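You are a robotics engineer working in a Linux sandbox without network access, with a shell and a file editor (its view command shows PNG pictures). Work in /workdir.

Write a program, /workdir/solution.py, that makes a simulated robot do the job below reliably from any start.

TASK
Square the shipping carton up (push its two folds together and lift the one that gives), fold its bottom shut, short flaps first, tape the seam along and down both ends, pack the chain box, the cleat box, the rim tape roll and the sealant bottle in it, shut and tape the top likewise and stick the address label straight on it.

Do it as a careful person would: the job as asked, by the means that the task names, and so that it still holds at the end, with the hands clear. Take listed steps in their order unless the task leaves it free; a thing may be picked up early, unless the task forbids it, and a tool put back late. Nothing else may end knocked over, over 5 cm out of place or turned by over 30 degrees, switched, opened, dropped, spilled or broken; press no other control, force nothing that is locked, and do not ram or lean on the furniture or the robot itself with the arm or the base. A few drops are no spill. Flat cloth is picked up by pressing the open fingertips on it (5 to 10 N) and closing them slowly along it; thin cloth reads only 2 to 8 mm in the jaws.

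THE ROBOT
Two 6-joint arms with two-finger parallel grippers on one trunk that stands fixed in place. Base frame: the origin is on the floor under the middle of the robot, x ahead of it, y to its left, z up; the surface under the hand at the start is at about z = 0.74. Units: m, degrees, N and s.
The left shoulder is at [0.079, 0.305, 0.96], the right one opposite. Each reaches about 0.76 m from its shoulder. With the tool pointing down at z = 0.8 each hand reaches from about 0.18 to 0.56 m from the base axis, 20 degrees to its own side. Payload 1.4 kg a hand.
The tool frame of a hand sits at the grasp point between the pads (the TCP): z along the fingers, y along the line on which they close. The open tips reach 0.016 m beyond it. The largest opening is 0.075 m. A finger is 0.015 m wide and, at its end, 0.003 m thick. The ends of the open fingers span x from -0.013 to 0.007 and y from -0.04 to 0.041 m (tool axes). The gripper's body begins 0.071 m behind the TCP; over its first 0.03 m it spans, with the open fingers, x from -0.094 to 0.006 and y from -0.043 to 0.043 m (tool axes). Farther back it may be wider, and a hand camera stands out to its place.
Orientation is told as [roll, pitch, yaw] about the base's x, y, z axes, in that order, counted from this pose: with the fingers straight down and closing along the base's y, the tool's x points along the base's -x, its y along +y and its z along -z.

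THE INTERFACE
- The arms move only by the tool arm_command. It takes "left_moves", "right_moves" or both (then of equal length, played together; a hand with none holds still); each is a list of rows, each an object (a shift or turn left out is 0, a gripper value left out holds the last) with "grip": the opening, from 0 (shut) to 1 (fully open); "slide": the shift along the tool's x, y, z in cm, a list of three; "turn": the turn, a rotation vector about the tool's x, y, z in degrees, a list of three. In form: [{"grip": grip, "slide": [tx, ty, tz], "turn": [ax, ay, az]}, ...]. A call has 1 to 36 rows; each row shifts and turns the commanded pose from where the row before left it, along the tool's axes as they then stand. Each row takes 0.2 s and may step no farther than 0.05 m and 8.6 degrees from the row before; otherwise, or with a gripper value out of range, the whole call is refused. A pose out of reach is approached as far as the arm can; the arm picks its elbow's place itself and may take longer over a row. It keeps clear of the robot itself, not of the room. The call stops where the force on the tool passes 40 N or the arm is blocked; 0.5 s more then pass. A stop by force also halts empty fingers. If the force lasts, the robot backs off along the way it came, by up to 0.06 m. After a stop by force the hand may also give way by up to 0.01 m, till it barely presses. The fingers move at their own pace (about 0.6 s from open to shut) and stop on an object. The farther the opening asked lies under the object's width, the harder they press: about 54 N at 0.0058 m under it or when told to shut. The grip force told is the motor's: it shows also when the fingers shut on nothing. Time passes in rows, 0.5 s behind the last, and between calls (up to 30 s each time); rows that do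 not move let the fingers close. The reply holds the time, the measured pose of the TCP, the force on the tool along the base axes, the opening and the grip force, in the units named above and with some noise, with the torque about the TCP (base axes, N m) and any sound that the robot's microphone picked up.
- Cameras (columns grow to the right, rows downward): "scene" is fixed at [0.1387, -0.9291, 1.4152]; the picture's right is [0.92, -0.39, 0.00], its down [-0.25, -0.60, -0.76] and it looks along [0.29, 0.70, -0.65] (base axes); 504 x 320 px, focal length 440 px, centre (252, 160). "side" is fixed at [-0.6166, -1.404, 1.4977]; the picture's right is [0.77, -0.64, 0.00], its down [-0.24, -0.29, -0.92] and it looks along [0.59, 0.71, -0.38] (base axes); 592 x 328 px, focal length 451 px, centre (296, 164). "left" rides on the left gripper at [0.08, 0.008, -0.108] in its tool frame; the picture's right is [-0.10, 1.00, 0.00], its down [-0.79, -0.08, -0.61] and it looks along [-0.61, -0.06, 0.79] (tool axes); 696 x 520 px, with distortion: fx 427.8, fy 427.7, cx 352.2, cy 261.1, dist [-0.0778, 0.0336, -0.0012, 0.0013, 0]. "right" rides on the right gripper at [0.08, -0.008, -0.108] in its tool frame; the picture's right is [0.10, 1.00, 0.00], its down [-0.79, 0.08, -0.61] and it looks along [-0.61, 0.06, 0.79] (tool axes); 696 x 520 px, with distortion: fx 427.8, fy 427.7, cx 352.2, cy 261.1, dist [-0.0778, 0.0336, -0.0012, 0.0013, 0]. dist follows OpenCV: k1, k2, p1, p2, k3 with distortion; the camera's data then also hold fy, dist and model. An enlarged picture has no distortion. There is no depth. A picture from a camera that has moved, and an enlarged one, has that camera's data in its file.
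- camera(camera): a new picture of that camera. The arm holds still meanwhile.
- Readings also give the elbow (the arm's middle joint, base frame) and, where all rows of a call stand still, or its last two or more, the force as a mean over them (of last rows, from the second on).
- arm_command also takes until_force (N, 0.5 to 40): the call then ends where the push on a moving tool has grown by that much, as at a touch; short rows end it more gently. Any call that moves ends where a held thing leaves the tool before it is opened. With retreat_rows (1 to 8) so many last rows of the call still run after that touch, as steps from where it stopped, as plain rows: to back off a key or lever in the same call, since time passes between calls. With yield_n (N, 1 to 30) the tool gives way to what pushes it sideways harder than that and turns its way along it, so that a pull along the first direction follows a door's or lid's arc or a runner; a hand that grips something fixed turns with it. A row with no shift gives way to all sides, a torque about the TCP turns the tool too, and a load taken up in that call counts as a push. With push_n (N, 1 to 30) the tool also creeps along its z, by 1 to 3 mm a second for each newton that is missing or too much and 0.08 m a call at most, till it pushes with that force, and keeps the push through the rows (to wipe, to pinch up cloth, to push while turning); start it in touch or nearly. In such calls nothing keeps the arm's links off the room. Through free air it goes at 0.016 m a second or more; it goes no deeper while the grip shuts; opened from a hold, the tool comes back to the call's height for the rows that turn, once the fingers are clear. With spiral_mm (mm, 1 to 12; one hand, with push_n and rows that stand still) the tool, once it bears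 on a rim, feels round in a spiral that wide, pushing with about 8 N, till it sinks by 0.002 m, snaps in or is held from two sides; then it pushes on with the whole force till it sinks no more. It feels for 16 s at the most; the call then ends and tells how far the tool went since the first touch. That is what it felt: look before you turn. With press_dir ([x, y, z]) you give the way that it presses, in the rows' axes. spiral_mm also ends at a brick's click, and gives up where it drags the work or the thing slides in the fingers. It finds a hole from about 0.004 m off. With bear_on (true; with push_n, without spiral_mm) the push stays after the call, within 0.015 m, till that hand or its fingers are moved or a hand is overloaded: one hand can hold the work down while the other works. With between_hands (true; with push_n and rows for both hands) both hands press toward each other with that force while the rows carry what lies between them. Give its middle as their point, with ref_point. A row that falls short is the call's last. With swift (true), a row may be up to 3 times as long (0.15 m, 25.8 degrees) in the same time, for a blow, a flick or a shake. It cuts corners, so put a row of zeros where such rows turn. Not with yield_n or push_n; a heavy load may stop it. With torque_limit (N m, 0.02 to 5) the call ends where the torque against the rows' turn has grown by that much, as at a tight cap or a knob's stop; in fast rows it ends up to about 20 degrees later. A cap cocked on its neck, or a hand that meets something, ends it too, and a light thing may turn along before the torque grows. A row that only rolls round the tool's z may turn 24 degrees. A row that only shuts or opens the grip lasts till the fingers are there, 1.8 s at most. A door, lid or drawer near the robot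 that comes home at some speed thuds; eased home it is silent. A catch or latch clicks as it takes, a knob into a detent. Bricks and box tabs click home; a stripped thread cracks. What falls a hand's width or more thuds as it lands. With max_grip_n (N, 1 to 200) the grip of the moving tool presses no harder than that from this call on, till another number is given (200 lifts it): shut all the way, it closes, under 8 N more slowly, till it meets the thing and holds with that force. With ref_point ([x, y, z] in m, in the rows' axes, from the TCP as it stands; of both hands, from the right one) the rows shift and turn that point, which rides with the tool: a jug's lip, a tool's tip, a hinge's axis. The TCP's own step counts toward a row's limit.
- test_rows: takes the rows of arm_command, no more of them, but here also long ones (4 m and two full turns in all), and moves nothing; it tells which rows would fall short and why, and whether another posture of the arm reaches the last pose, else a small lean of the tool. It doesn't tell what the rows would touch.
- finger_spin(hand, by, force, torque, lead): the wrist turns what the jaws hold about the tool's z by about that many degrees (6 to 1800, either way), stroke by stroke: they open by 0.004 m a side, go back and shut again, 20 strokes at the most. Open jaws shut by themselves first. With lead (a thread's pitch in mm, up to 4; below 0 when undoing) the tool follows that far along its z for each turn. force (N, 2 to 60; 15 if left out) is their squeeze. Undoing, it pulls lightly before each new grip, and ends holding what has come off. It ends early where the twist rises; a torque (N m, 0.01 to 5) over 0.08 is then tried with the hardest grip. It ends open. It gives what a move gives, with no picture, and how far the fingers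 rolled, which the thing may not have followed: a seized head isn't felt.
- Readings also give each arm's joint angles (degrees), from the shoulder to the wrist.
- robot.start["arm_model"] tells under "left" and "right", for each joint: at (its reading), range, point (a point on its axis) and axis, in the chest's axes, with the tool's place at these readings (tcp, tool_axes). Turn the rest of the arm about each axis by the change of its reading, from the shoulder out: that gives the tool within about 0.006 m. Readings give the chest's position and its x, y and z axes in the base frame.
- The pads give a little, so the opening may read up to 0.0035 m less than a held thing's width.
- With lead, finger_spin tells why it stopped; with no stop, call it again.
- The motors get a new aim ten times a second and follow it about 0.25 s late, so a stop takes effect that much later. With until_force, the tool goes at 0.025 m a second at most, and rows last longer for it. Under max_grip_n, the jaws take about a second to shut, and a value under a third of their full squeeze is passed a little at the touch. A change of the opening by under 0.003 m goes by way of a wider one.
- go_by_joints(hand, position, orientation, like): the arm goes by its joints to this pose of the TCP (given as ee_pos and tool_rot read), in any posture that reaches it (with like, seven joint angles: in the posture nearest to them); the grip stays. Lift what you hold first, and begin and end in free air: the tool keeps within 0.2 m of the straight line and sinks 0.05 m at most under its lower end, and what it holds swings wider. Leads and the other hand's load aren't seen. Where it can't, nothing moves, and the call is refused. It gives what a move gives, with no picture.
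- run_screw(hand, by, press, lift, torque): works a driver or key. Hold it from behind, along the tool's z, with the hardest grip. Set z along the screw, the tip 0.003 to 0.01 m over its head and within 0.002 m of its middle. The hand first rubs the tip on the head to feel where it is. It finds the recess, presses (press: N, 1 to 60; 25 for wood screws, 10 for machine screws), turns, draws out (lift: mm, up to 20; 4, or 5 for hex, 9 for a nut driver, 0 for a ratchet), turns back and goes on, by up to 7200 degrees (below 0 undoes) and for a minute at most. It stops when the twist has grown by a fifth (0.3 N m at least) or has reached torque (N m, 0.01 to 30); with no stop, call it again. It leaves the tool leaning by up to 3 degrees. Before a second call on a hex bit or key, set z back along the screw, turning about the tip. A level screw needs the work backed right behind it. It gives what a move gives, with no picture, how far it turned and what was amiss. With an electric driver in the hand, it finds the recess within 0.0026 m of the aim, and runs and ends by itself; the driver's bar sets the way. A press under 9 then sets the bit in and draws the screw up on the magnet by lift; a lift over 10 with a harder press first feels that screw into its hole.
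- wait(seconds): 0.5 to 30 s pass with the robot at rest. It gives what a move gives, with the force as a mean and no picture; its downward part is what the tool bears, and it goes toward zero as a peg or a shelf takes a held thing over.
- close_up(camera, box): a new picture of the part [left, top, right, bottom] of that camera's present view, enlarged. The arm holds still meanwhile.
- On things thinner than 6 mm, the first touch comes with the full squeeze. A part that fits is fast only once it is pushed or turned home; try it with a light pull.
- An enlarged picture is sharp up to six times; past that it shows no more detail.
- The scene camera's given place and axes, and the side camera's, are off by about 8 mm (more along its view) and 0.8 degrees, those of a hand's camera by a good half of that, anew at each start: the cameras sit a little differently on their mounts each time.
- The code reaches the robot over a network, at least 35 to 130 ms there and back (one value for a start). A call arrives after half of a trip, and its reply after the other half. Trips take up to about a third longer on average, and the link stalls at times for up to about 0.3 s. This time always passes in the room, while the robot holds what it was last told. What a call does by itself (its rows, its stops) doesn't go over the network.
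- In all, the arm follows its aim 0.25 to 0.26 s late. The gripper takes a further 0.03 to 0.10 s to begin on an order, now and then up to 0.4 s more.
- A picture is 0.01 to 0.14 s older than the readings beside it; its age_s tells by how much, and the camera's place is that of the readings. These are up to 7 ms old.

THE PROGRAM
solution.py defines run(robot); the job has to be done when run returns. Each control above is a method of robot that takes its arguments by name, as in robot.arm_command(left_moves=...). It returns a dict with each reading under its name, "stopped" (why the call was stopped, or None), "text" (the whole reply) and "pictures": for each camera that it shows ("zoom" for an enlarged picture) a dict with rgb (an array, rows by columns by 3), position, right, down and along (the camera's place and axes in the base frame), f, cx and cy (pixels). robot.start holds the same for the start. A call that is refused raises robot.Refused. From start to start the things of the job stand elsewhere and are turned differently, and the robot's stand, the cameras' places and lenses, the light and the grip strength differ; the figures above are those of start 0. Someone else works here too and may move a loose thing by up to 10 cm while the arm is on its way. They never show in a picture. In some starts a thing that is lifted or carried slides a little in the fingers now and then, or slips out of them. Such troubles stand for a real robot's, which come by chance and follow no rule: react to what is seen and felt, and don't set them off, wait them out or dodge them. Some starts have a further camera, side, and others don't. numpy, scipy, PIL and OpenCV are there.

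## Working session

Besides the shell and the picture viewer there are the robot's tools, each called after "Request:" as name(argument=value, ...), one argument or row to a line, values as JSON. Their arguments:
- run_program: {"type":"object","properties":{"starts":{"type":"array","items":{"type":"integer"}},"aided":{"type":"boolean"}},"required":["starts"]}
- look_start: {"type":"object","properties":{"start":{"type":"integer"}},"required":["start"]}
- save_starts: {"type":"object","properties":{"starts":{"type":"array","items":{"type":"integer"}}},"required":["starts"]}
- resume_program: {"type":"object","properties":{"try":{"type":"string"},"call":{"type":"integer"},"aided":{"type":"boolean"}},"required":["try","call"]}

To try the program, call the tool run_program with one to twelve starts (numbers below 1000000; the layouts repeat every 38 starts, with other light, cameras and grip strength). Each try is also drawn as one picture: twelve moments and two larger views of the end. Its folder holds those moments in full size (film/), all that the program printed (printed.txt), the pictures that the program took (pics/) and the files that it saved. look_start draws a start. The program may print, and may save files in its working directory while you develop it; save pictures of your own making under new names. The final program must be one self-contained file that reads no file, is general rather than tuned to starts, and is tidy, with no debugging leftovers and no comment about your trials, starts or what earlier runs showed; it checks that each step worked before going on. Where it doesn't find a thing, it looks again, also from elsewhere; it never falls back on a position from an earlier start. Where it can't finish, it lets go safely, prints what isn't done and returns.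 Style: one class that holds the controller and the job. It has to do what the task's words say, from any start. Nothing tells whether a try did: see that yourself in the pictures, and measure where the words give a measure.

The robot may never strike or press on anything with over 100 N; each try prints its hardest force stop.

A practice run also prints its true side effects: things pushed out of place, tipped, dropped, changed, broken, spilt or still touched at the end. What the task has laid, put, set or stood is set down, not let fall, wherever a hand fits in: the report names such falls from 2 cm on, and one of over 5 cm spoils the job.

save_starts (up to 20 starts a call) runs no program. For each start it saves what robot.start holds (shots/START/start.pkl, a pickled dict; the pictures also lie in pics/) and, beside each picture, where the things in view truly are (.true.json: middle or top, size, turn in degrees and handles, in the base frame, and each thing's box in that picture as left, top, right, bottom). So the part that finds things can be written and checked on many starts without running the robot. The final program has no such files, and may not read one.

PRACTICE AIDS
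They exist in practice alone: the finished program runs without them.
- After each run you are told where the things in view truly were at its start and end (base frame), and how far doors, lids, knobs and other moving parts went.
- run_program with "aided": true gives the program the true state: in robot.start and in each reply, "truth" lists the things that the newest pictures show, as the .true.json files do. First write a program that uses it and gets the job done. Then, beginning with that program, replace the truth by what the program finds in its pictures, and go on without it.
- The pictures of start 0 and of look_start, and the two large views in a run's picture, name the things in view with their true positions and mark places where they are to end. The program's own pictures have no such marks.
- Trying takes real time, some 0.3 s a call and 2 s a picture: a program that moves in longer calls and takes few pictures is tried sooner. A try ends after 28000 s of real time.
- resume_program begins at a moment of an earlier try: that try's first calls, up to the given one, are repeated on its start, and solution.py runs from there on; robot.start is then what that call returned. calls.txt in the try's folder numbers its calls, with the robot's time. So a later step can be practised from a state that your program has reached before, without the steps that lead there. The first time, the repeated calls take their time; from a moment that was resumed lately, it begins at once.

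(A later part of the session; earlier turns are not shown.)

View /workdir/runs/088_start247/film.png

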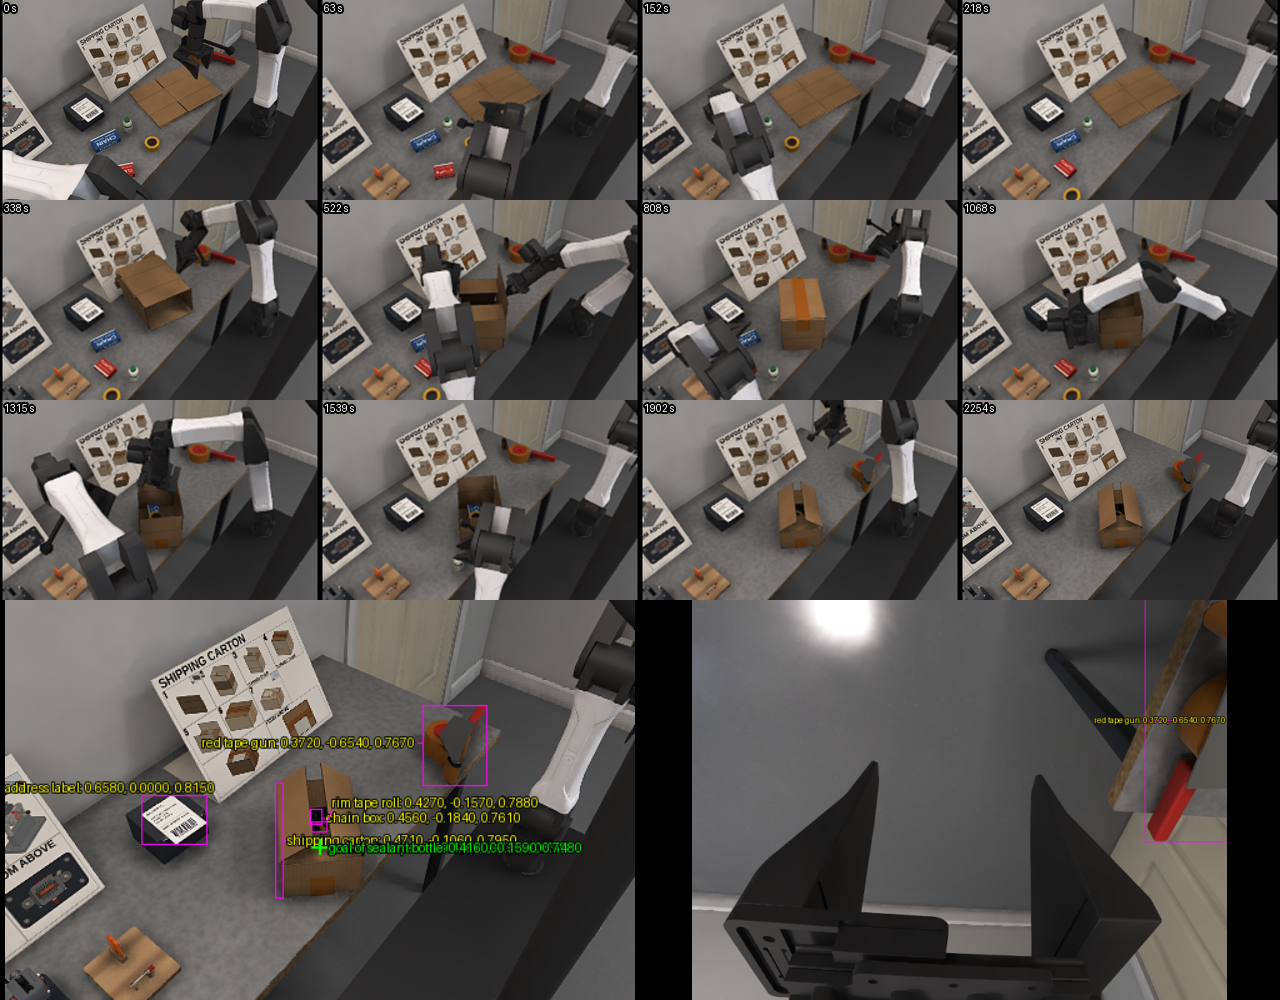

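```bash
cd /workdir && grep -n "    def \|^def \|^class " job.py | awk -F'[(:]' '{printf "%s:%s; ", $1, $2}' | sed 's/    def //g'; echo; grep -n -i "gun" job.py | head -70
```

```text
106:def unit; 110:def sin; 114:def cos; 118:def heading; 122:def azimuth; 126:def wrap; 130:def cross; 134:def spin; 139:def turn; 143:def turn_between; 148:def frame; 154:def tool; 160:def proud; 165:def blend; 170:def forward; 189:def inverse; 208:def hand_balls; 222:def arm_balls; 231:def pillar; 237:def box_gaps; 244:def ball_gap; 248:def hidden; 254:def block; 258:def drum; 262:def tube_shape; 272:def carton_shape; 284:def box_shape; 291:def bottle_shape; 296:def finger_shape; 315:def axes_of; 320:def doubt_of; 326:def solids; 333:def bounds; 353:def stack; 357:def extents; 362:def postures; 372:def goods_balls; 378:def pixels; 389:def sample; 394:def paint; 398:def render; 406:def colour_map; 423:class Packer; 426:__init__; 445:call; 455:read_pose; 459:opening; 462:joints; 466:place; 471:pose; 474:solve; 477:margin; 480:work_with; 486:levers; 493:aim; 501:felt; 510:between; 521:move; 541:act; 549:recover; 563:go; 566:shift; 570:lag; 575:settle; 585:grip; 588:obstacles; 593:body; 596:balls; 599:other_arm; 604:room; 609:fit; 618:route; 620:    room; 623:    clear; 630:    through; 652:travel; 670:rest; 677:take; 701:put; 704:    above; 725:put_back; 729:unload; 741:camera_place; 748:view_of; 780:search; 807:search_card; 819:sight; 856:adjust; 858:    misses; 882:look_again; 886:refine; 893:find_fingers; 901:calibrate; 915:recalibrate; 927:picture; 930:overviews; 943:peer; 969:find; 991:look_for; 1010:shows_inside; 1025:find_lost; 1035:glance; 1047:check_unmoved; 1054:map_table; 1072:clutter_gap; 1077:survey; 1118:carton; 1123:look_at_carton; 1135:at_fold; 1151:face_fold; 1158:fold_leans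; 1160:    worth; 1180:best_shift; 1192:nudge; 1194:    way; 1211:open_up; 1214:    tip; 1217:    push; 1224:    rise; 1281:square; 1299:stand_up; 1301:    way; 1311:    worth; 1332:pinch_ends; 1334:    pinch; 1347:lay_down; 1353:centre; 1360:hinge; 1366:on_flap; 1375:fold; 1413:ready; 1430:turn_over; 1440:hold; 1447:best_grasp; 1468:packing_grasp; 1471:any_grasps; 1482:free_places; 1493:turn_round; 1510:set_aside; 1535:clear; 1537:    zones; 1555:pack; 1557:    nearness; 1583:gun_grasp; 1594:working_grasp; 1597:gun_yard; 1601:pass_yard; 1606:topplings; 1625:carryings; 1636:fetch_gun; 1647:take_gun; 1661:tidy_gun; 1671:gun_at; 1678:hold_down; 1689:brace; 1698:lift_off; 1702:sight_roller; 1722:lay_strip; 1724:    lead; 1740:    roll; 1749:    unrolls; 1757:    hop; 1765:    take_round; 1811:taped; 1834:tape; 1849:label_place; 1853:peel_label; 1855:    ways; 1881:lay_label; 1902:press_label; 1913:label_slant; 1922:label; 1934:back_off; 1950:let_go; 1961:steps; 1970:attempt; 1984:run; 1996:def run; 
78:# Tape gun, in its own axes (x from the handle to the roller, z up as it lies): where it is held, its roller and its bulk.
79:GUN_GRASP, ROLLER, ROLLER_RADIUS = np.array([-0.07, -0.017, 0]), np.array([0.1415, -0.051, 0]), 0.012
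80:GUN_HOLD = Rotation.from_euler('xy', [180, -25], degrees=True).as_matrix()
82:GUN_TILTS = {-0.04: (15,), 0: (22,), 0.035: (30,), 0.07: (43,), 0.095: (50,)}
83:# Where and how the left hand holds the carton (see brace): clear of the gun as it passes, then behind it and near the seam.
86:GUN_POSTURES = ((0.029, 0, 0), (0.05, -21.6, -90), (0.046, -6.8, 90))
87:GUN_STYLES = ((0, 25), (180, -35), (0, 10), (180, -45), (0, -10), (0, -30))
88:GUN_BALLS = np.array([[-0.14, -0.017, 0, 0.02], [-0.11, -0.017, 0, 0.02], [-0.04, -0.017, 0, 0.02], [0.036, 0.009, 0, 0.058],
309:    'tape gun': ('red', lambda: ([block((-0.151, -0.023), (-0.0275, -0.0075), (-0.014, 0.016)), drum(0.0354, (0.024, 0.026), 0.0364, 0.01)],
342:    elif name == 'tape gun':
364:    if name == 'tape gun':
365:        return [np.r_[pose[:2], TABLE + height, pose[3], tilts] for height, *tilts in GUN_POSTURES]
436:        self.front = self.bare = self.gun_home = self.former = self.seen_at = self.laying = None
996:        hands = ['right'] if name == 'tape gun' else HANDS if 'carton' in name else [HANDS[bool(guesses[0][1] < -0.1)]]
1104:        guesses = {'card': (card + np.r_[0.04, np.zeros(5)], 0.2, 0), 'tape gun': ([0.48, flat[1] - 0.4, TABLE + 0.029, 0, 0, 0], 0.2, 180),
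1111:        self.gun_home = self.things['tape gun']
1581:    # ---- the tape gun ----
1583:    def gun_grasp(self, pose, side=0, lean=25, twist=0, cant=0):
1584:        """A grasp on the handle of the lying gun; as they close, the jaws turn the gun by twist and roll it by cant."""
1587:        at, way = np.r_[pose[:2], TABLE + 0.029] + turn(Z, pose[3]) @ GUN_GRASP + axes @ TIP, axes[:, 2] * 0.08
1589:                         [part[1:] for part in self.obstacles('tape gun')])
1590:        return SimpleNamespace(hand='right', name='tape gun', worth=worth, pose=(at, axes), home=None, way=way, width=0.022, opening=opening,
1591:                               play=0.04, squeeze=200, cargo=np.c_[(GUN_BALLS[:, :3] - GUN_GRASP) @ hold, GUN_BALLS[:, 3]],
1592:                               load=(4.5, (X * 0.02 - GUN_GRASP) @ hold))
1595:        return max((self.gun_grasp(pose, twist=twist) for twist in range(0, 25, 4)), key=lambda grasp: min(grasp.worth, 2))
1597:    def gun_yard(self, yaw):
1598:        """A pose of the gun that is well inside the table and well within reach."""
1602:        """Carries the gun, level and low, to where it is swung up and down, for it can be picked up again from there."""
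1603:        point, axes = self.gun_grasp(self.gun_yard(60)).pose
1607:        """Ways to take the gun that stands on its edge by its roll, and to tip it in the yard so that it comes to lie on its plate."""
1608:        balls, others = standing[:3] + GUN_BALLS[:, :3] @ axes_of(standing).T, self.obstacles('tape gun')
1609:        boxes, middle, body = stack([*zip(*others), *bounds('tape gun', standing)[-2:]]), balls[3], hand_balls(SPAN)
1614:            cargo = np.c_[(balls - held) @ hold + TIP, GUN_BALLS[:, 3]]
1615:            grasp = SimpleNamespace(hand='right', name='tape gun', pose=(at, axes), home=None, way=way, width=0.054, opening=SPAN, play=SPAN,
1620:                roll = np.r_[(self.gun_yard(yaw)[:3] + tipped @ (middle - standing[:3]))[:2], TABLE + 0.018 + (middle[2] - TABLE) * cos(42)]
1626:        """Ways to take the gun that lies on its plate by its handle, and to lay it at home or else in the yard."""
1627:        places = [(0, self.gun_home), *((2 + abs(yaw - 40) / 30, self.gun_yard(yaw)) for yaw in range(-110, 221, 30))]
1628:        for style in GUN_STYLES:
1630:                                for cant in (0, -15, 15, -30, 30) for grasp in [self.gun_grasp(lying, *style, twist, cant)]), key=lambda pair: pair[0])
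1632:                there = self.gun_grasp(pose, *style, 12 * (not cost))
1636:    def fetch_gun(self):
1637:        """Takes the gun in whatever way the hand can, and lays it better than it lay; tells whether that could be done."""
1638:        pose = self.things['tape gun']
1647:    def take_gun(self):
1650:            pose = self.look_for('tape gun')
1651:            grasp, home = self.working_grasp(pose), self.working_grasp(self.gun_home)
1656:                return self.work_with('right', (ROLLER - GUN_GRASP) @ GUN_HOLD)
1657:            if not self.fetch_gun():
1659:        raise Trouble('the tape gun lies out of reach')
1661:    def tidy_gun(self):
1662:        """Sees to it that the gun lies where it was found; tells whether it does."""
1664:            off = self.look_for('tape gun') - self.gun_home
1667:            if not self.fetch_gun():
1671:    def gun_at(self, along, up, tilt):
1676:        return top + Z * up + way * along, np.column_stack([x, y, cross(x, y)]) @ GUN_HOLD
1705:        self.travel('right', *self.gun_at(-LONG - ROLLER_RADIUS, 0.04, 15))
1719:            raise Trouble('the tape gun does not sit in the hand as it should')
1726:            (at, axes), normal = self.gun_at(along, up, tilt), unit(force) if force.any() else NONE
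1734:                    raise Trouble('the tape gun is caught')
1742:            side, down, tilt = np.sign(length), abs(length) - edge, tilt or blend(GUN_TILTS, length)[0]
1760:            lead(np.sign(start) * (edge + ROLLER_RADIUS + 0.007), BOARD / 2 + ROLLER_RADIUS + 0.006, blend(GUN_TILTS, start)[0])
1780:        self.take_gun()
1783:        at, axes = self.gun_at(-edge - ROLLER_RADIUS - 0.025, -0.044, 15)
1805:        self.go('right', *self.gun_at(edge + 0.05, -0.04, 25), step=0.008)
1842:        if not self.tidy_gun():
1843:            self.undone.append('put the tape gun back in its place')
```

```bash
cd /workdir && ls runs/088_start247/pics/*.png | sed 's/.*\///; s/.png//' | sort -n | awk -F_ '$1>770 && $1<880' | tr '\n' ' '; echo; sed -n 775,870p runs/088_start247/calls.txt | awk '{printf "%s:%s:%s  ", $1,$2,$4}'; ls runs/088_start247 runs/088_start247/film
```

```text
773_right 793_right 795_left 797_right 798_zoom 799_zoom 807_left 808_right 809_zoom 810_zoom 829_left 832_right 833_zoom 834_zoom 840_left 841_right 842_zoom 843_zoom 861_left 864_right 865_zoom 866_zoom 872_left 873_right 874_zoom 875_zoom 
775:1684.4:close_up  776:1693.8:arm_command  777:1695.1:arm_command  778:1697.8:arm_command  779:1699.4:arm_command  780:1706.3:arm_command  781:1706.5:camera  782:1706.6:camera  783:1706.8:close_up  784:1707.0:close_up  785:1708.4:arm_command  786:1709.8:arm_command  787:1711.2:arm_command  788:1712.2:arm_command  789:1713.1:arm_command  790:1714.1:arm_command  791:1715.1:arm_command  792:1716.1:arm_command  793:1717.1:arm_command  794:1718.1:arm_command  795:1719.2:arm_command  796:1728.8:wait  797:1731.4:arm_command  798:1732.2:arm_command  799:1735.1:arm_command  800:1736.3:arm_command  801:1736.4:camera  802:1743.1:arm_command  803:1744.3:arm_command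  804:1744.4:camera  805:1744.6:close_up  806:1744.8:close_up  807:1752.6:arm_command  808:1753.8:arm_command  809:1756.8:arm_command  810:1758.0:arm_command  811:1764.8:arm_command  812:1765.0:camera  813:1765.1:camera  814:1765.3:close_up  815:1765.5:close_up  816:1766.9:arm_command  817:1768.3:arm_command  818:1769.3:arm_command  819:1770.3:arm_command  820:1771.4:arm_command  821:1772.4:arm_command  822:1773.4:arm_command  823:1774.4:arm_command  824:1775.4:arm_command  825:1776.4:arm_command  826:1786.0:wait  827:1788.6:arm_command  828:1789.5:arm_command  829:1792.4:arm_command  830:1793.6:arm_command  831:1793.7:camera  832:1796.1:arm_command  833:1797.5:arm_command  834:1797.7:camera  835:1797.8:close_up  836:1798.0:close_up  837:1806.5:arm_command  838:1807.9:arm_command  839:1811.6:arm_command  840:1811.7:camera  841:1811.9:close_up  842:1812.0:close_up  843:1817.8:arm_command  844:1817.9:camera  845:1819.5:arm_command  846:1820.3:arm_command  847:1822.0:arm_command  848:1823.2:arm_command  849:1825.4:arm_command  850:1828.2:arm_command  851:1829.2:arm_command  852:1837.8:arm_command  853:1841.3:arm_command  854:1848.1:arm_command  855:1853.1:arm_command  856:1854.7:wait  857:1855.8:arm_command  858:1856.9:arm_command  859:1857.9:arm_command  860:1858.9:arm_command  861:1859.9:arm_command  862:1861.1:arm_command  863:1862.5:arm_command  864:1870.5:arm_command  865:1873.8:arm_command  866:1874.6:go_by_joints  867:1878.8:arm_command  868:1879.6:go_by_joints  869:1883.2:arm_command  870:1884.4:arm_command  runs/088_start247:
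calls.txt
film
film.png
pics
printed.txt
solution.py

runs/088_start247/film:
00_0s.png
01_63s.png
02_152s.png
03_218s.png
04_338s.png
05_522s.png
06_808s.png
07_1068s.png
08_1315s.png
09_1539s.png
10_1902s.png
11_2254s.png
```

```bash
cd /workdir && sed -n '76,104p;254,260p;304,376p' job.py
```

```text
          [((lean, 0, 0), (lean, sideways, 0, 0.03)) for lean in (0, -15, 15) for sideways in (-50, 50)])

# Tape gun, in its own axes (x from the handle to the roller, z up as it lies): where it is held, its roller and its bulk.
GUN_GRASP, ROLLER, ROLLER_RADIUS = np.array([-0.07, -0.017, 0]), np.array([0.1415, -0.051, 0]), 0.012
GUN_HOLD = Rotation.from_euler('xy', [180, -25], degrees=True).as_matrix()
# The handle's lead by the length of the tape's way from the seam's middle.
GUN_TILTS = {-0.04: (15,), 0: (22,), 0.035: (30,), 0.07: (43,), 0.095: (50,)}
# Where and how the left hand holds the carton (see brace): clear of the gun as it passes, then behind it and near the seam.
BRACES = ((0.03, 0.056, (-35, -40, 0), 12), (-0.012, 0.022, (-38, -47, 0), 11.5))
# The height, pitch and roll at which it can lie: on its plate, on the rim of its roll or on its roller.
GUN_POSTURES = ((0.029, 0, 0), (0.05, -21.6, -90), (0.046, -6.8, 90))
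GUN_STYLES = ((0, 25), (180, -35), (0, 10), (180, -45), (0, -10), (0, -30))
GUN_BALLS = np.array([[-0.14, -0.017, 0, 0.02], [-0.11, -0.017, 0, 0.02], [-0.04, -0.017, 0, 0.02], [0.036, 0.009, 0, 0.058],
                      [0.1, -0.025, 0, 0.03], [0.1415, -0.051, -0.016, 0.015], [0.1415, -0.051, 0.016, 0.015]])

# Label: how far from its middle the loose end bends, and how far from there it is pinched. Then the fingertips' distance from
# its middle and their height, as they get under that end, as they peel it off and as they lay it on.
CREASE, PINCH = 0.019, 0.021
REACHING, PEELING = ((0.082, 0.005), (0.057, 0), (0.041, 0)), ((0.05, 0.04), (0.06, 0.09))
LAYING = ((0.011, 0.09), (0.011, 0.07), (0.024, 0.055), (0.034, 0.035), (0.039, 0.011))
DABBING = (25, 18, 150)

# Colours: hue angle and its leeway, and half of the usual strength, in the plane of log(red / green) and log(blue / green).
COLOURS = {'brown': (-55, 20, 0.26), 'orange': (-60, 20, 0.5), 'yellow': (-79, 12, 0.7), 'red': (-3, 25, 0.55), 'blue': (140, 28, 0.4),
           'green': (-150, 30, 0.35)}
# How far a camera's model may be off: joints (degrees), mount (mm and degrees) and the arm's base (mm).
ARM_DOUBT = np.array([0.6, 0.5, 0.5, 2.7, 1.6, 3, 0.8, 0.4, 1.2, 0.3, 0.3, 0.3, 11, 4, 4])
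FIXED_DOUBT = np.array([0, 0, 0, 0, 0, 0, 10, 10, 10, 0.7, 0.7, 0.7, 0, 0, 0])

def block(x, y, z):
    return np.array(list(itertools.product(x, y, z)), float)


def drum(radius, z, x=0., y=0.):
    return np.array([[x + radius * cos(a), y + radius * sin(a), end] for end in z for a in range(0, 360, 20)])

SHAPES = {
    'flat carton': ('brown', tube_shape), 'carton': ('brown', carton_shape), 'sealant bottle': ('green', bottle_shape),
    'fingers': ('black', finger_shape), 'card': ('white', lambda: ([block((0, 0.306), (-0.21, 0.21), (-0.003, 0))], [])),
    'chain box': ('blue', lambda: box_shape('chain box')), 'cleat box': ('red', lambda: box_shape('cleat box')),
    'rim tape roll': ('yellow', lambda: ([drum(0.0275, (-0.0135, 0.0135))], [])),
    'tape gun': ('red', lambda: ([block((-0.151, -0.023), (-0.0275, -0.0075), (-0.014, 0.016)), drum(0.0354, (0.024, 0.026), 0.0364, 0.01)],
                                 [drum(0.055, (-0.025, 0.024), 0.0364, 0.01)])),
    'address label': ('white', lambda: ([LABEL], [block((-0.06, 0.06), (-0.034, 0.084), (-0.075, 0))])),
    'loose label': ('white', lambda: ([LABEL], []))}


def axes_of(pose):
    """A pose is x, y, z, yaw, pitch and roll, and then whatever else the thing's shape depends on."""
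    return spin(Z * pose[3]) @ spin(Y * pose[4]) @ spin(X * pose[5])


def doubt_of(name, pose):
    """How far the pose of a thing that stands on the table may be off; a round one has no yaw to be found."""
    shape = {'carton': [0, 5, 0.002, 4, 4, 4, 4], 'flat carton': 0.1 * pose[6:]}.get(name, [])
    return np.r_[0.02, 0.02, 0.0005, 10 * (name not in ROUND or pose[4] != 0), 0, 0, shape]


def solids(name, pose):
    """The corners of a thing's parts in the base frame, and for each part its range of them and whether it has the thing's colour."""
    painted, plain = SHAPES[name][1](*pose[6:])
    ends = np.cumsum([0, *map(len, painted + plain)])
    return pose[:3] + np.vstack(painted + plain) @ axes_of(pose).T, [(a, b, i < len(painted)) for i, (a, b) in enumerate(zip(ends, ends[1:]))]


def bounds(name, pose):
    """Boxes (centre, axes, half sizes) that enclose a thing's parts."""
    boxes = []
    if name == 'carton':
        top = pose[6] + WALL
        for angle, out, width in zip(pose[9:], (X * LONG, -X * LONG, -Y * SHORT, Y * SHORT), (SHORT, SHORT, LONG, LONG)):
            along = Z * cos(angle) - unit(out) * sin(angle)
            boxes += [(out + Z * top / 2, frame(Z, out), np.array([BOARD, width, top / 2])),
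                      (out + Z * top + along * FLAP / 2, frame(along, unit(out) + Z), np.array([BOARD, width, FLAP / 2]))]
    elif name == 'tape gun':
        boxes = [(np.array([0.036, 0.01, 0]), turn(Z, angle), np.array([0.055, 0.023, 0.028])) for angle in range(0, 180, 45)]
        boxes += [(np.array([x, y, 0]), np.eye(3), np.array(half)) for x, y, *half in ((-0.08, -0.017, 0.075, 0.011, 0.018), (0.11, -0.03, 0.045, 0.035, 0.029))]
    else:
        parts = sum(SHAPES[name][1](*pose[6:]), [])
        boxes = [((part.max(0) + part.min(0)) / 2, np.eye(3), np.ptp(part, axis=0) / 2)
                 for part in (parts if len(parts) < 4 else [np.vstack(parts)])]
    axes = axes_of(pose)
    return [(pose[:3] + axes @ centre, axes @ own, half) for centre, own, half in boxes]


def stack(boxes):
    return [np.array(part) for part in zip(*boxes)]


def extents(name, pose):
    """Half the length, width and height of one of the goods as it lies."""
    return np.abs(axes_of(np.r_[NONE, 0, pose[4:]])) @ GOODS[name][0]


def postures(name, pose):
    """The poses in which a thing may lie at a place."""
    if name == 'tape gun':
        return [np.r_[pose[:2], TABLE + height, pose[3], tilts] for height, *tilts in GUN_POSTURES]
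    if name not in GOODS:
        return [pose]
    return [np.r_[pose[:2], TABLE + GOODS[name][0][up], pose[3], tilts]
            for up, tilts in ((2, (0, 0)), (0, (90, 0)), (1, (0, 90)))[:3 - (name in ROUND)]]


def goods_balls(name, pose):
    """Balls that roughly fill one of the goods."""
    half = GOODS[name][0]
    return np.insert(pose[:3] + block(*np.outer(half - min(half), (-1, 0, 1))) @ axes_of(pose).T, 3, min(half), axis=1)
```

```bash
cd /workdir && sed -n '677,740p;780,856p;882,892p;930,1053p' job.py
```

```text
    def take(self, grasp):
        """Takes a thing with this grasp, or a little higher if the jaws meet a wider part, and lifts it."""
        hand = grasp.hand
        self.rest(HANDS[hand == 'left'])
        self.work_with(hand, TIP)
        self.travel(hand, grasp.pose[0] - grasp.way, grasp.pose[1], grip=grasp.opening / SPAN)
        point, axes = grasp.pose = self.glance(grasp.name, hand)(*grasp.pose)
        if self.margin(hand, [(point + Z * 0.06, axes)]) < -3:
            raise Trouble(f'the {grasp.name} lies too far off for this grasp')
        self.go(hand, point - grasp.way * 0.42, axes, step=0.012)
        self.settle(hand)
        self.shift(hand, grasp.way * 0.42, step=0.008)
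        self.grip(hand, 0, grasp.squeeze)
        for _ in range(2):
            if self.opening(hand) > grasp.width + 0.004:
                self.grip(hand, grasp.opening / SPAN)
                self.shift(hand, Z * 0.004)
                self.grip(hand, 0, grasp.squeeze)
        if abs(self.opening(hand) - grasp.width + 0.001) > 0.008:
            raise Trouble(f'the {grasp.name} is not in the jaws as it should be')
        grasp.lying, self.held[hand] = self.things.pop(grasp.name), grasp
        self.load[hand], self.cargo[hand] = grasp.load, grasp.cargo
        self.go(hand, point + Z * 0.07, step=0.015)

    def put(self, hand, point, axes, over=0.06, leeway=0.035):
        """Sets down what the hand holds, coming in from over this pose, and draws back. If the hand is held up by more than the
        leeway, something is in the way; with none given, the thing has tilted in the jaws and is let swing level."""
        def above(up):
            """The pose this far above, leaning outwards by what the wrist cannot bend."""
            q = self.solve(hand, point + Z * up, axes)[0]
            return point + Z * up, turn(forward(hand, q)[1][3], -0.6 * max(q[3] - HIGH[3] + 7, 0)) @ axes

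        grasp = self.held[hand]
        self.work_with(hand, TIP)
        self.travel(hand, *above(over))
        self.settle(hand)
        for up in np.linspace(over, 0.015, int(over / 0.04) + 1)[1:]:
            self.go(hand, *above(up), self.goal[hand][2], step=0.012)
            if np.linalg.norm(self.pose(hand)[0] - self.goal[hand][0]) > (leeway or 0.02):
                if leeway:
                    raise Trouble(f'something is in the way of the {grasp.name}')
                self.grip(hand, 0, 8)
        self.settle(hand)
        self.shift(hand, -Z * 0.015, step=0.006)
        self.unload(hand)
        self.move({hand: [self.goal[hand]]}, step=0.01, grip={hand: (self.opening(hand) + grasp.play) / SPAN})
        self.move({hand: [above(over * 0.6), above(over)] if grasp.name in GOODS else [(point - axes[:, 2] * 0.08, axes)]}, step=0.012)

    def put_back(self, hand):
        grasp = self.held[hand]
        self.put(hand, *(grasp.home or grasp.pose), leeway=None)

    def unload(self, hand):
        """Notes that the hand holds nothing any more, and that what it held is somewhere below."""
        if hand in self.held:
            grasp, (point, axes) = self.held.pop(hand), self.pose(hand)
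            middle = point + axes @ (grasp.load[1] - self.point[hand])
            turned = azimuth(axes[:, 1]) - azimuth(grasp.pose[1][:, 1])
            self.things[grasp.name] = np.r_[middle[:2], grasp.lying[2], grasp.lying[3] + turned, grasp.lying[4:]]
            self.lost.add(grasp.name)
        self.load[hand], self.cargo[hand] = (0, NONE), np.zeros((0, 4))

    # ---- seeing ----

    def search(self, name, guess, views, reach, turns):
        """The pose near a guess, shifted within reach and turned, at which the thing's colours match the views best."""
        corners = solids(name, guess)[0]
        size = np.linalg.norm(corners - guess[:3], axis=1).max()
        cell = max(size / 25, 0.003)
        height, half = (corners[:, 2].max() * 2 + corners[:, 2].min()) / 3, int((size * 1.5 + 0.02) / cell)
        steps = np.arange(-half - int(reach / cell), half + int(reach / cell) + 1) * cell
        plane = block(guess[0] + steps, guess[1] + steps, [height]).reshape(len(steps), -1, 3)
        scores, witnesses = np.zeros((len(turns), len(steps) - 2 * half, len(steps) - 2 * half)), 2
        shapes = [solids(name, np.r_[guess[:3], guess[3] + by, guess[4:]]) for by in turns]
        for view in views:
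            place = self.camera_place(view)
            spots = pixels(view, place, plane)
            free = sample(view.free, spots) > 200
            seen = (sample(colour_map(view, SHAPES[name][0]), spots) - 0.3) * free
            witnesses = witnesses + cv2.blur(free.astype(np.float32), (half, half))[half:-half, half:-half]
            for score, (corners, parts) in zip(scores, shapes if free.any() else []):
                rays = corners - place[0]
                shadow = place[0] + rays * (height - place[0][2]) / np.minimum(rays[:, 2:], -0.02)
                image = render((2 * half + 1,) * 2, (shadow - guess[:3])[:, 1::-1] / cell + half, corners, parts, place[0])
                inside = (image == 2).astype(np.float32)
                around = np.maximum(cv2.dilate(inside, np.ones((7, 7))), image == 1) - inside
                weights = inside / max(inside.sum(), 1) - 0.8 * around / max(around.sum(), 1)
                score += cv2.matchTemplate(seen.astype(np.float32), weights.astype(np.float32), cv2.TM_CCORR)
        k, i, j = np.unravel_index((scores / witnesses).argmax(), scores.shape)
        return np.r_[guess[0] + steps[i + half], guess[1] + steps[j + half], guess[2], guess[3] + turns[k], guess[4:]]

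    def search_card(self, guess, views, reach):
        """The pose near a guess at which the leaning card's foot and sides stand out best."""
        steps, turns, scores = np.arange(-reach, reach, 0.01), range(-15, 16, 5), 0
        places = guess[:3] + block(steps, steps, [0])
        for view, (out, sign) in itertools.product(views, ((-0.009, 1), (0.009, -1))):
            white = (colour_map(view, 'white') - 0.5) * (view.free > 0)
            rim = np.vstack([block([-out], np.linspace(-0.2, 0.2, 8), [0]), block((0.02, 0.06, 0.1, 0.14), (0.21 + out, -0.21 - out), [0])])
            rims = np.vstack([rim @ axes_of(np.r_[NONE, by, guess[4:]]).T for by in turns])
            scores = scores + sign * sample(white, pixels(view, self.camera_place(view), places[:, None] + rims))
        i, k = divmod(scores.reshape(-1, len(rim)).sum(1).argmax(), len(turns))
        return np.r_[places[i], turns[k], guess[4:]]

    def sight(self, name, pose, view, reach, boxes):
        """Finds the thing's outline in a view, within reach (metres) of where this pose would put it and not behind the boxes."""
        place = self.camera_place(view)
        corners, parts = solids(name, pose)
        spots = pixels(view, place, corners)
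        scale = view.focal[0] / np.linalg.norm(pose[:3] - place[0])
        image = render(view.free.shape, spots, corners, parts, place[0])
        pieces = [(0, 1, 0.5)]
        for a, b, _ in (part for part in parts if part[2]):
            hull = a + cv2.convexHull(spots[a:b].astype(np.float32), returnPoints=False)[:, 0]
            for i, j in zip(hull, np.roll(hull, -1)):
                count = int(min(np.linalg.norm(spots[j] - spots[i]) / 7 + 0.7, 60))
                pieces += [(i, j, (k + 0.5) / count) for k in range(count)]
        first, second, share = (np.array(column) for column in zip(*pieces))
        mix = np.zeros((len(share), len(corners)))
        mix[range(len(share)), first], mix[range(len(share)), second] = 1 - share, share
        at, normals = pixels(view, place, mix @ corners), (spots[second] - spots[first]) @ [[0, -1], [1, 0]]
        normals /= np.linalg.norm(normals, axis=1, keepdims=True) + 1e-9
        span = max(reach * scale, 2.5)
        steps = np.arange(-int(2 * span) - 4, int(2 * span) + 5) / 2
        lines = at[:, None] + normals[:, None] * steps[:, None]
        shown = sample(image, at[:, None] + normals[:, None] * [[-1.5], [2]]) == 2
        free = sample(view.free, lines) > 250
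        visible = shown[:, 0] & ~shown[:, 1] & free[:, np.abs(steps) <= 3].all(1)
        if boxes and visible.any():
            visible[visible] = ~hidden(mix[visible] @ corners, place[0], boxes)
        if not visible.any():
            return SimpleNamespace(view=view, at=[], visible=0)
        slope = -gaussian_filter1d(sample(colour_map(view, SHAPES[name][0]), lines), 2, axis=1, order=1, mode='nearest')
        slope *= cv2.erode(free.astype(np.uint8), np.ones((1, 7))) * (np.abs(steps) <= span)
        best = np.clip((slope * np.exp(-0.5 * (steps / span) ** 2)).argmax(1), 2, len(steps) - 3)
        peak = np.take_along_axis(slope, best[:, None] + np.arange(-2, 3), 1).clip(1e-9) ** 2
        found = visible & (peak[:, 2] > 0.035 ** 2)
        at = at + normals * (steps[best] + peak @ np.arange(-2, 3) / peak.sum(1) / 2)[:, None]
        return SimpleNamespace(view=view, place=place, mix=mix[found], at=at[found], normals=normals[found], visible=visible.sum(),
                               noise=max(span / 5, 0.001 * scale, 0.7))

    def adjust(self, fits, cameras=()):
    def look_again(self, fit, views, reach):
        boxes = self.obstacles(fit.name) if fit.name != 'fingers' else None
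        fit.sights = [self.sight(fit.name, fit.pose, view, reach, boxes) for view in views]

    def refine(self, name, guess, doubt, views, reaches=(0.012, 0.006, 0.004)):
        fit = SimpleNamespace(name=name, pose=guess, guess=guess, doubt=doubt)
        for reach in reaches:
            self.look_again(fit, views, reach)
            self.adjust([fit])
        return fit

    def overviews(self, points):
        """Enlarged pictures of these points from the fixed cameras."""
        views = []
        for camera in sorted(set(self.lenses) - set(HANDS)):
            lens = self.lenses[camera]
            spots, size = pixels(lens, self.camera_place(lens), points), np.array(lens.free.shape[::-1])
            if ((spots > 0) & (spots < size)).all(1).any():
                half = size * np.clip(1.25 * max(np.ptp(spots, axis=0) / size), 0.2, 1) / 2
                middle = np.clip((spots.max(0) + spots.min(0)) / 2, half, size - half)
                box = np.r_[middle - half, middle + half].round().astype(int).tolist()
                views.append(self.view_of(camera, self.call('close_up', camera=camera, box=box)['pictures']['zoom']))
        return views

    def peer(self, hand, points, others=(), but=None, facing=Z):
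        """Pictures these points from a place that is clear of everything and unlike those of the other views."""
        lens, body, other = self.lenses[hand], self.body(hand, SPAN), self.other_arm(hand)
        boxes, screens, middle = self.obstacles(), self.obstacles(but), (points.max(0) + points.min(0)) / 2
        now, taken = self.solve(hand, *self.goal[hand][:2])[0], [view.joints for view in others if view.camera == hand]
        near, options = 0.17 + 0.4 * np.linalg.norm(np.ptp(points, axis=0)), []
        for slant, bearing, roll, tilt, distance in self.random.uniform([0, 0, 0, 8, near], [60, 360, 360, 22, near + 0.15], (1500, 5)):
            ray = heading(bearing) * sin(slant) - Z * cos(slant)
            eye, camera = middle - ray * distance, frame(ray, heading(roll)) @ turn(X, -tilt)
            axes = camera @ lens.axes.T
            pose = eye + axes @ (self.point[hand] - lens.position), axes
            q, margin = self.solve(hand, *pose)
            if margin > 10 and unit(eye - points[-1]) @ facing > 0.27:
                shown = (sample(lens.free, pixels(lens, (eye, camera), points)[None]) > 0).mean()
                novelty = min([70, *(np.linalg.norm((q - old) * SWAY ** 0.5) for old in taken)])
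                options.append((shown + 0.008 * novelty - 0.0015 * np.linalg.norm((q - now) * SWAY), q, pose, eye))
        best = None, -np.inf
        for worth, q, pose, eye in sorted(options, key=lambda option: -option[0]):
            if worth > best[1] and self.room(hand, q, body, boxes, other) > 0.045:
                worth -= hidden(points + Z * 0.005, eye, screens).mean() + (ball_gap(np.linspace([*middle, 0.03], [*eye, 0], 12), other) < 0)
                best = max(best, (pose, worth), key=lambda option: option[1])
        if best[0] is None:
            return []
        self.travel(hand, *best[0], grip=1)
        return [self.picture(hand)]

    def find(self, name, views, guesses, reach=0.12, swing=180):
        """Looks for a thing in these views, around the guesses at its pose, and notes where it is; tells whether it was found."""
        best = None
        for rank, guess in enumerate(guesses):
            doubt = doubt_of(name, guess)
            if name == 'card':
                searched = self.search_card(guess, views, reach)
            else:
                searched = self.search(name, guess, views, reach, range(-swing, swing + 1, 6) if doubt[3] else [0])
                searched = self.search(name, searched, views, 0.04, range(-6, 7, 3) if doubt[3] else [0])
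            for start in [guess, searched] + ([searched + np.r_[NONE, 180, 0, 0]] if name.endswith('box') else []):
                fit = self.refine(name, start, doubt, views)
                fit.worth = fit.share - (fit.unsure > 0.003) - bool(rank) * (0.1 if name in GOODS else 0.02)
                best = fit if best is None or fit.worth > best.worth else best
            if best.share > 0.85 and name != 'carton':
                break
        if best.share < 0.55 or best.unsure > 0.003:
            return False
        self.things[name] = best.pose
        self.lost.discard(name)
        return True

    def look_for(self, name, guesses=None, swing=180):
        """Finds a thing that may have moved, from more and more places."""
        guesses, views = guesses or postures(name, self.things[name]), []
        points = solids(name, guesses[0])[0]
        points = points[::len(points) // 30 + 1]
        hands = ['right'] if name == 'tape gun' else HANDS if 'carton' in name else [HANDS[bool(guesses[0][1] < -0.1)]]
        for hand in set(HANDS) - set(hands):
            self.rest(hand)
        for attempt in range(4):
            around = points + (points - guesses[0][:3]) * [1, 1, 0] * attempt * 0.04 / np.abs(points - guesses[0][:3]).max()
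            for hand in hands:
                views += self.peer(hand, around, views, name)
            if attempt % 2 == 0:
                views += self.overviews(around)
            for some in [views] + [[view for view in views if view.camera in HANDS]] * (attempt % 2):
                if some and self.find(name, some, guesses, 0.12 + 0.1 * attempt, swing):
                    return self.things[name]
        raise Trouble(f'the {name} is not to be found')

    def shows_inside(self, name):
        """Whether one of the goods shows in the open carton, from one of a few places."""
        top, seam = self.carton
        floor = top + block((-0.07, 0, 0.07), (-0.04, 0, 0.04), [0.04 - WALL]) @ turn(Z, seam).T
        rim, views = top + block((-LONG, LONG), (-SHORT, SHORT), [0]) @ turn(Z, seam).T, []
        for _ in range(3):
            views += self.peer('right', floor, views)
            for view in views[-1:]:
                place, window = self.camera_place(view), np.zeros_like(view.free)
                paint(window, pixels(view, place, rim), 1)
                shown = (cv2.blur(colour_map(view, SHAPES[name][0]), (5, 5)) > 0.25) & (window * view.free > 0)
                if shown.sum() * (np.linalg.norm(place[0] - floor.mean(0)) / view.focal[0]) ** 2 > 0.00015:
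                    return True
        return False

    def find_lost(self):
        """Finds what has left the hands, on the table or else in the carton, where it counts as packed."""
        for name in sorted(self.lost):
            near = name in GOODS and 'carton' in self.things and np.linalg.norm((self.things[name] - self.things['carton'][:6])[:2]) < 0.18
            if near and self.shows_inside(name):
                del self.things[name]
                self.lost.discard(name)
            else:
                self.look_for(name)

    def glance(self, name, hand):
        """Finds a thing once more from where the hand is about to take it, and gives that as a turn and a shift of the hand."""
        before, views, aside = self.things[name], [self.picture(hand)], azimuth(self.goal[hand][1][:, 1])
        shifts = [0.012 * ring * heading(aside + angle) for ring in range(1, 2 + bool(self.failures)) for angle in range(0, 360, 60 // ring)]
        fit, *others = (self.refine(name, before + np.r_[by, NONE], doubt_of(name, before) / 4, views) for by in (NONE, *shifts))
        fit = max([fit, *(other for other in others if other.share > fit.share + 0.1)], key=lambda fit: fit.share)
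        if fit.share < 0.5 - 0.04 * self.failures and fit.visible > 15:
            raise Trouble(f'the {name} is not where it was')
        after = self.things[name] = fit.pose
        turned = turn(Z, after[3] - before[3])
        return lambda point, axes: (np.r_[after[:2], before[2]] + turned @ (point - before[:3]), turned @ axes)

    def check_unmoved(self, name):
        """Makes sure that the carton is still there, now that the hands have come."""
        pose = self.things[name]
        fit = self.refine(name, pose, doubt_of(name, pose) / 3, [self.picture(hand) for hand in HANDS] + self.overviews(solids(name, pose)[0]))
        if fit.share < 0.4 - 0.04 * self.failures or np.linalg.norm(fit.pose[:2] - pose[:2]) > 0.008 + 0.001 * self.failures:
            raise Trouble(f'the {name} is not where it was')
```

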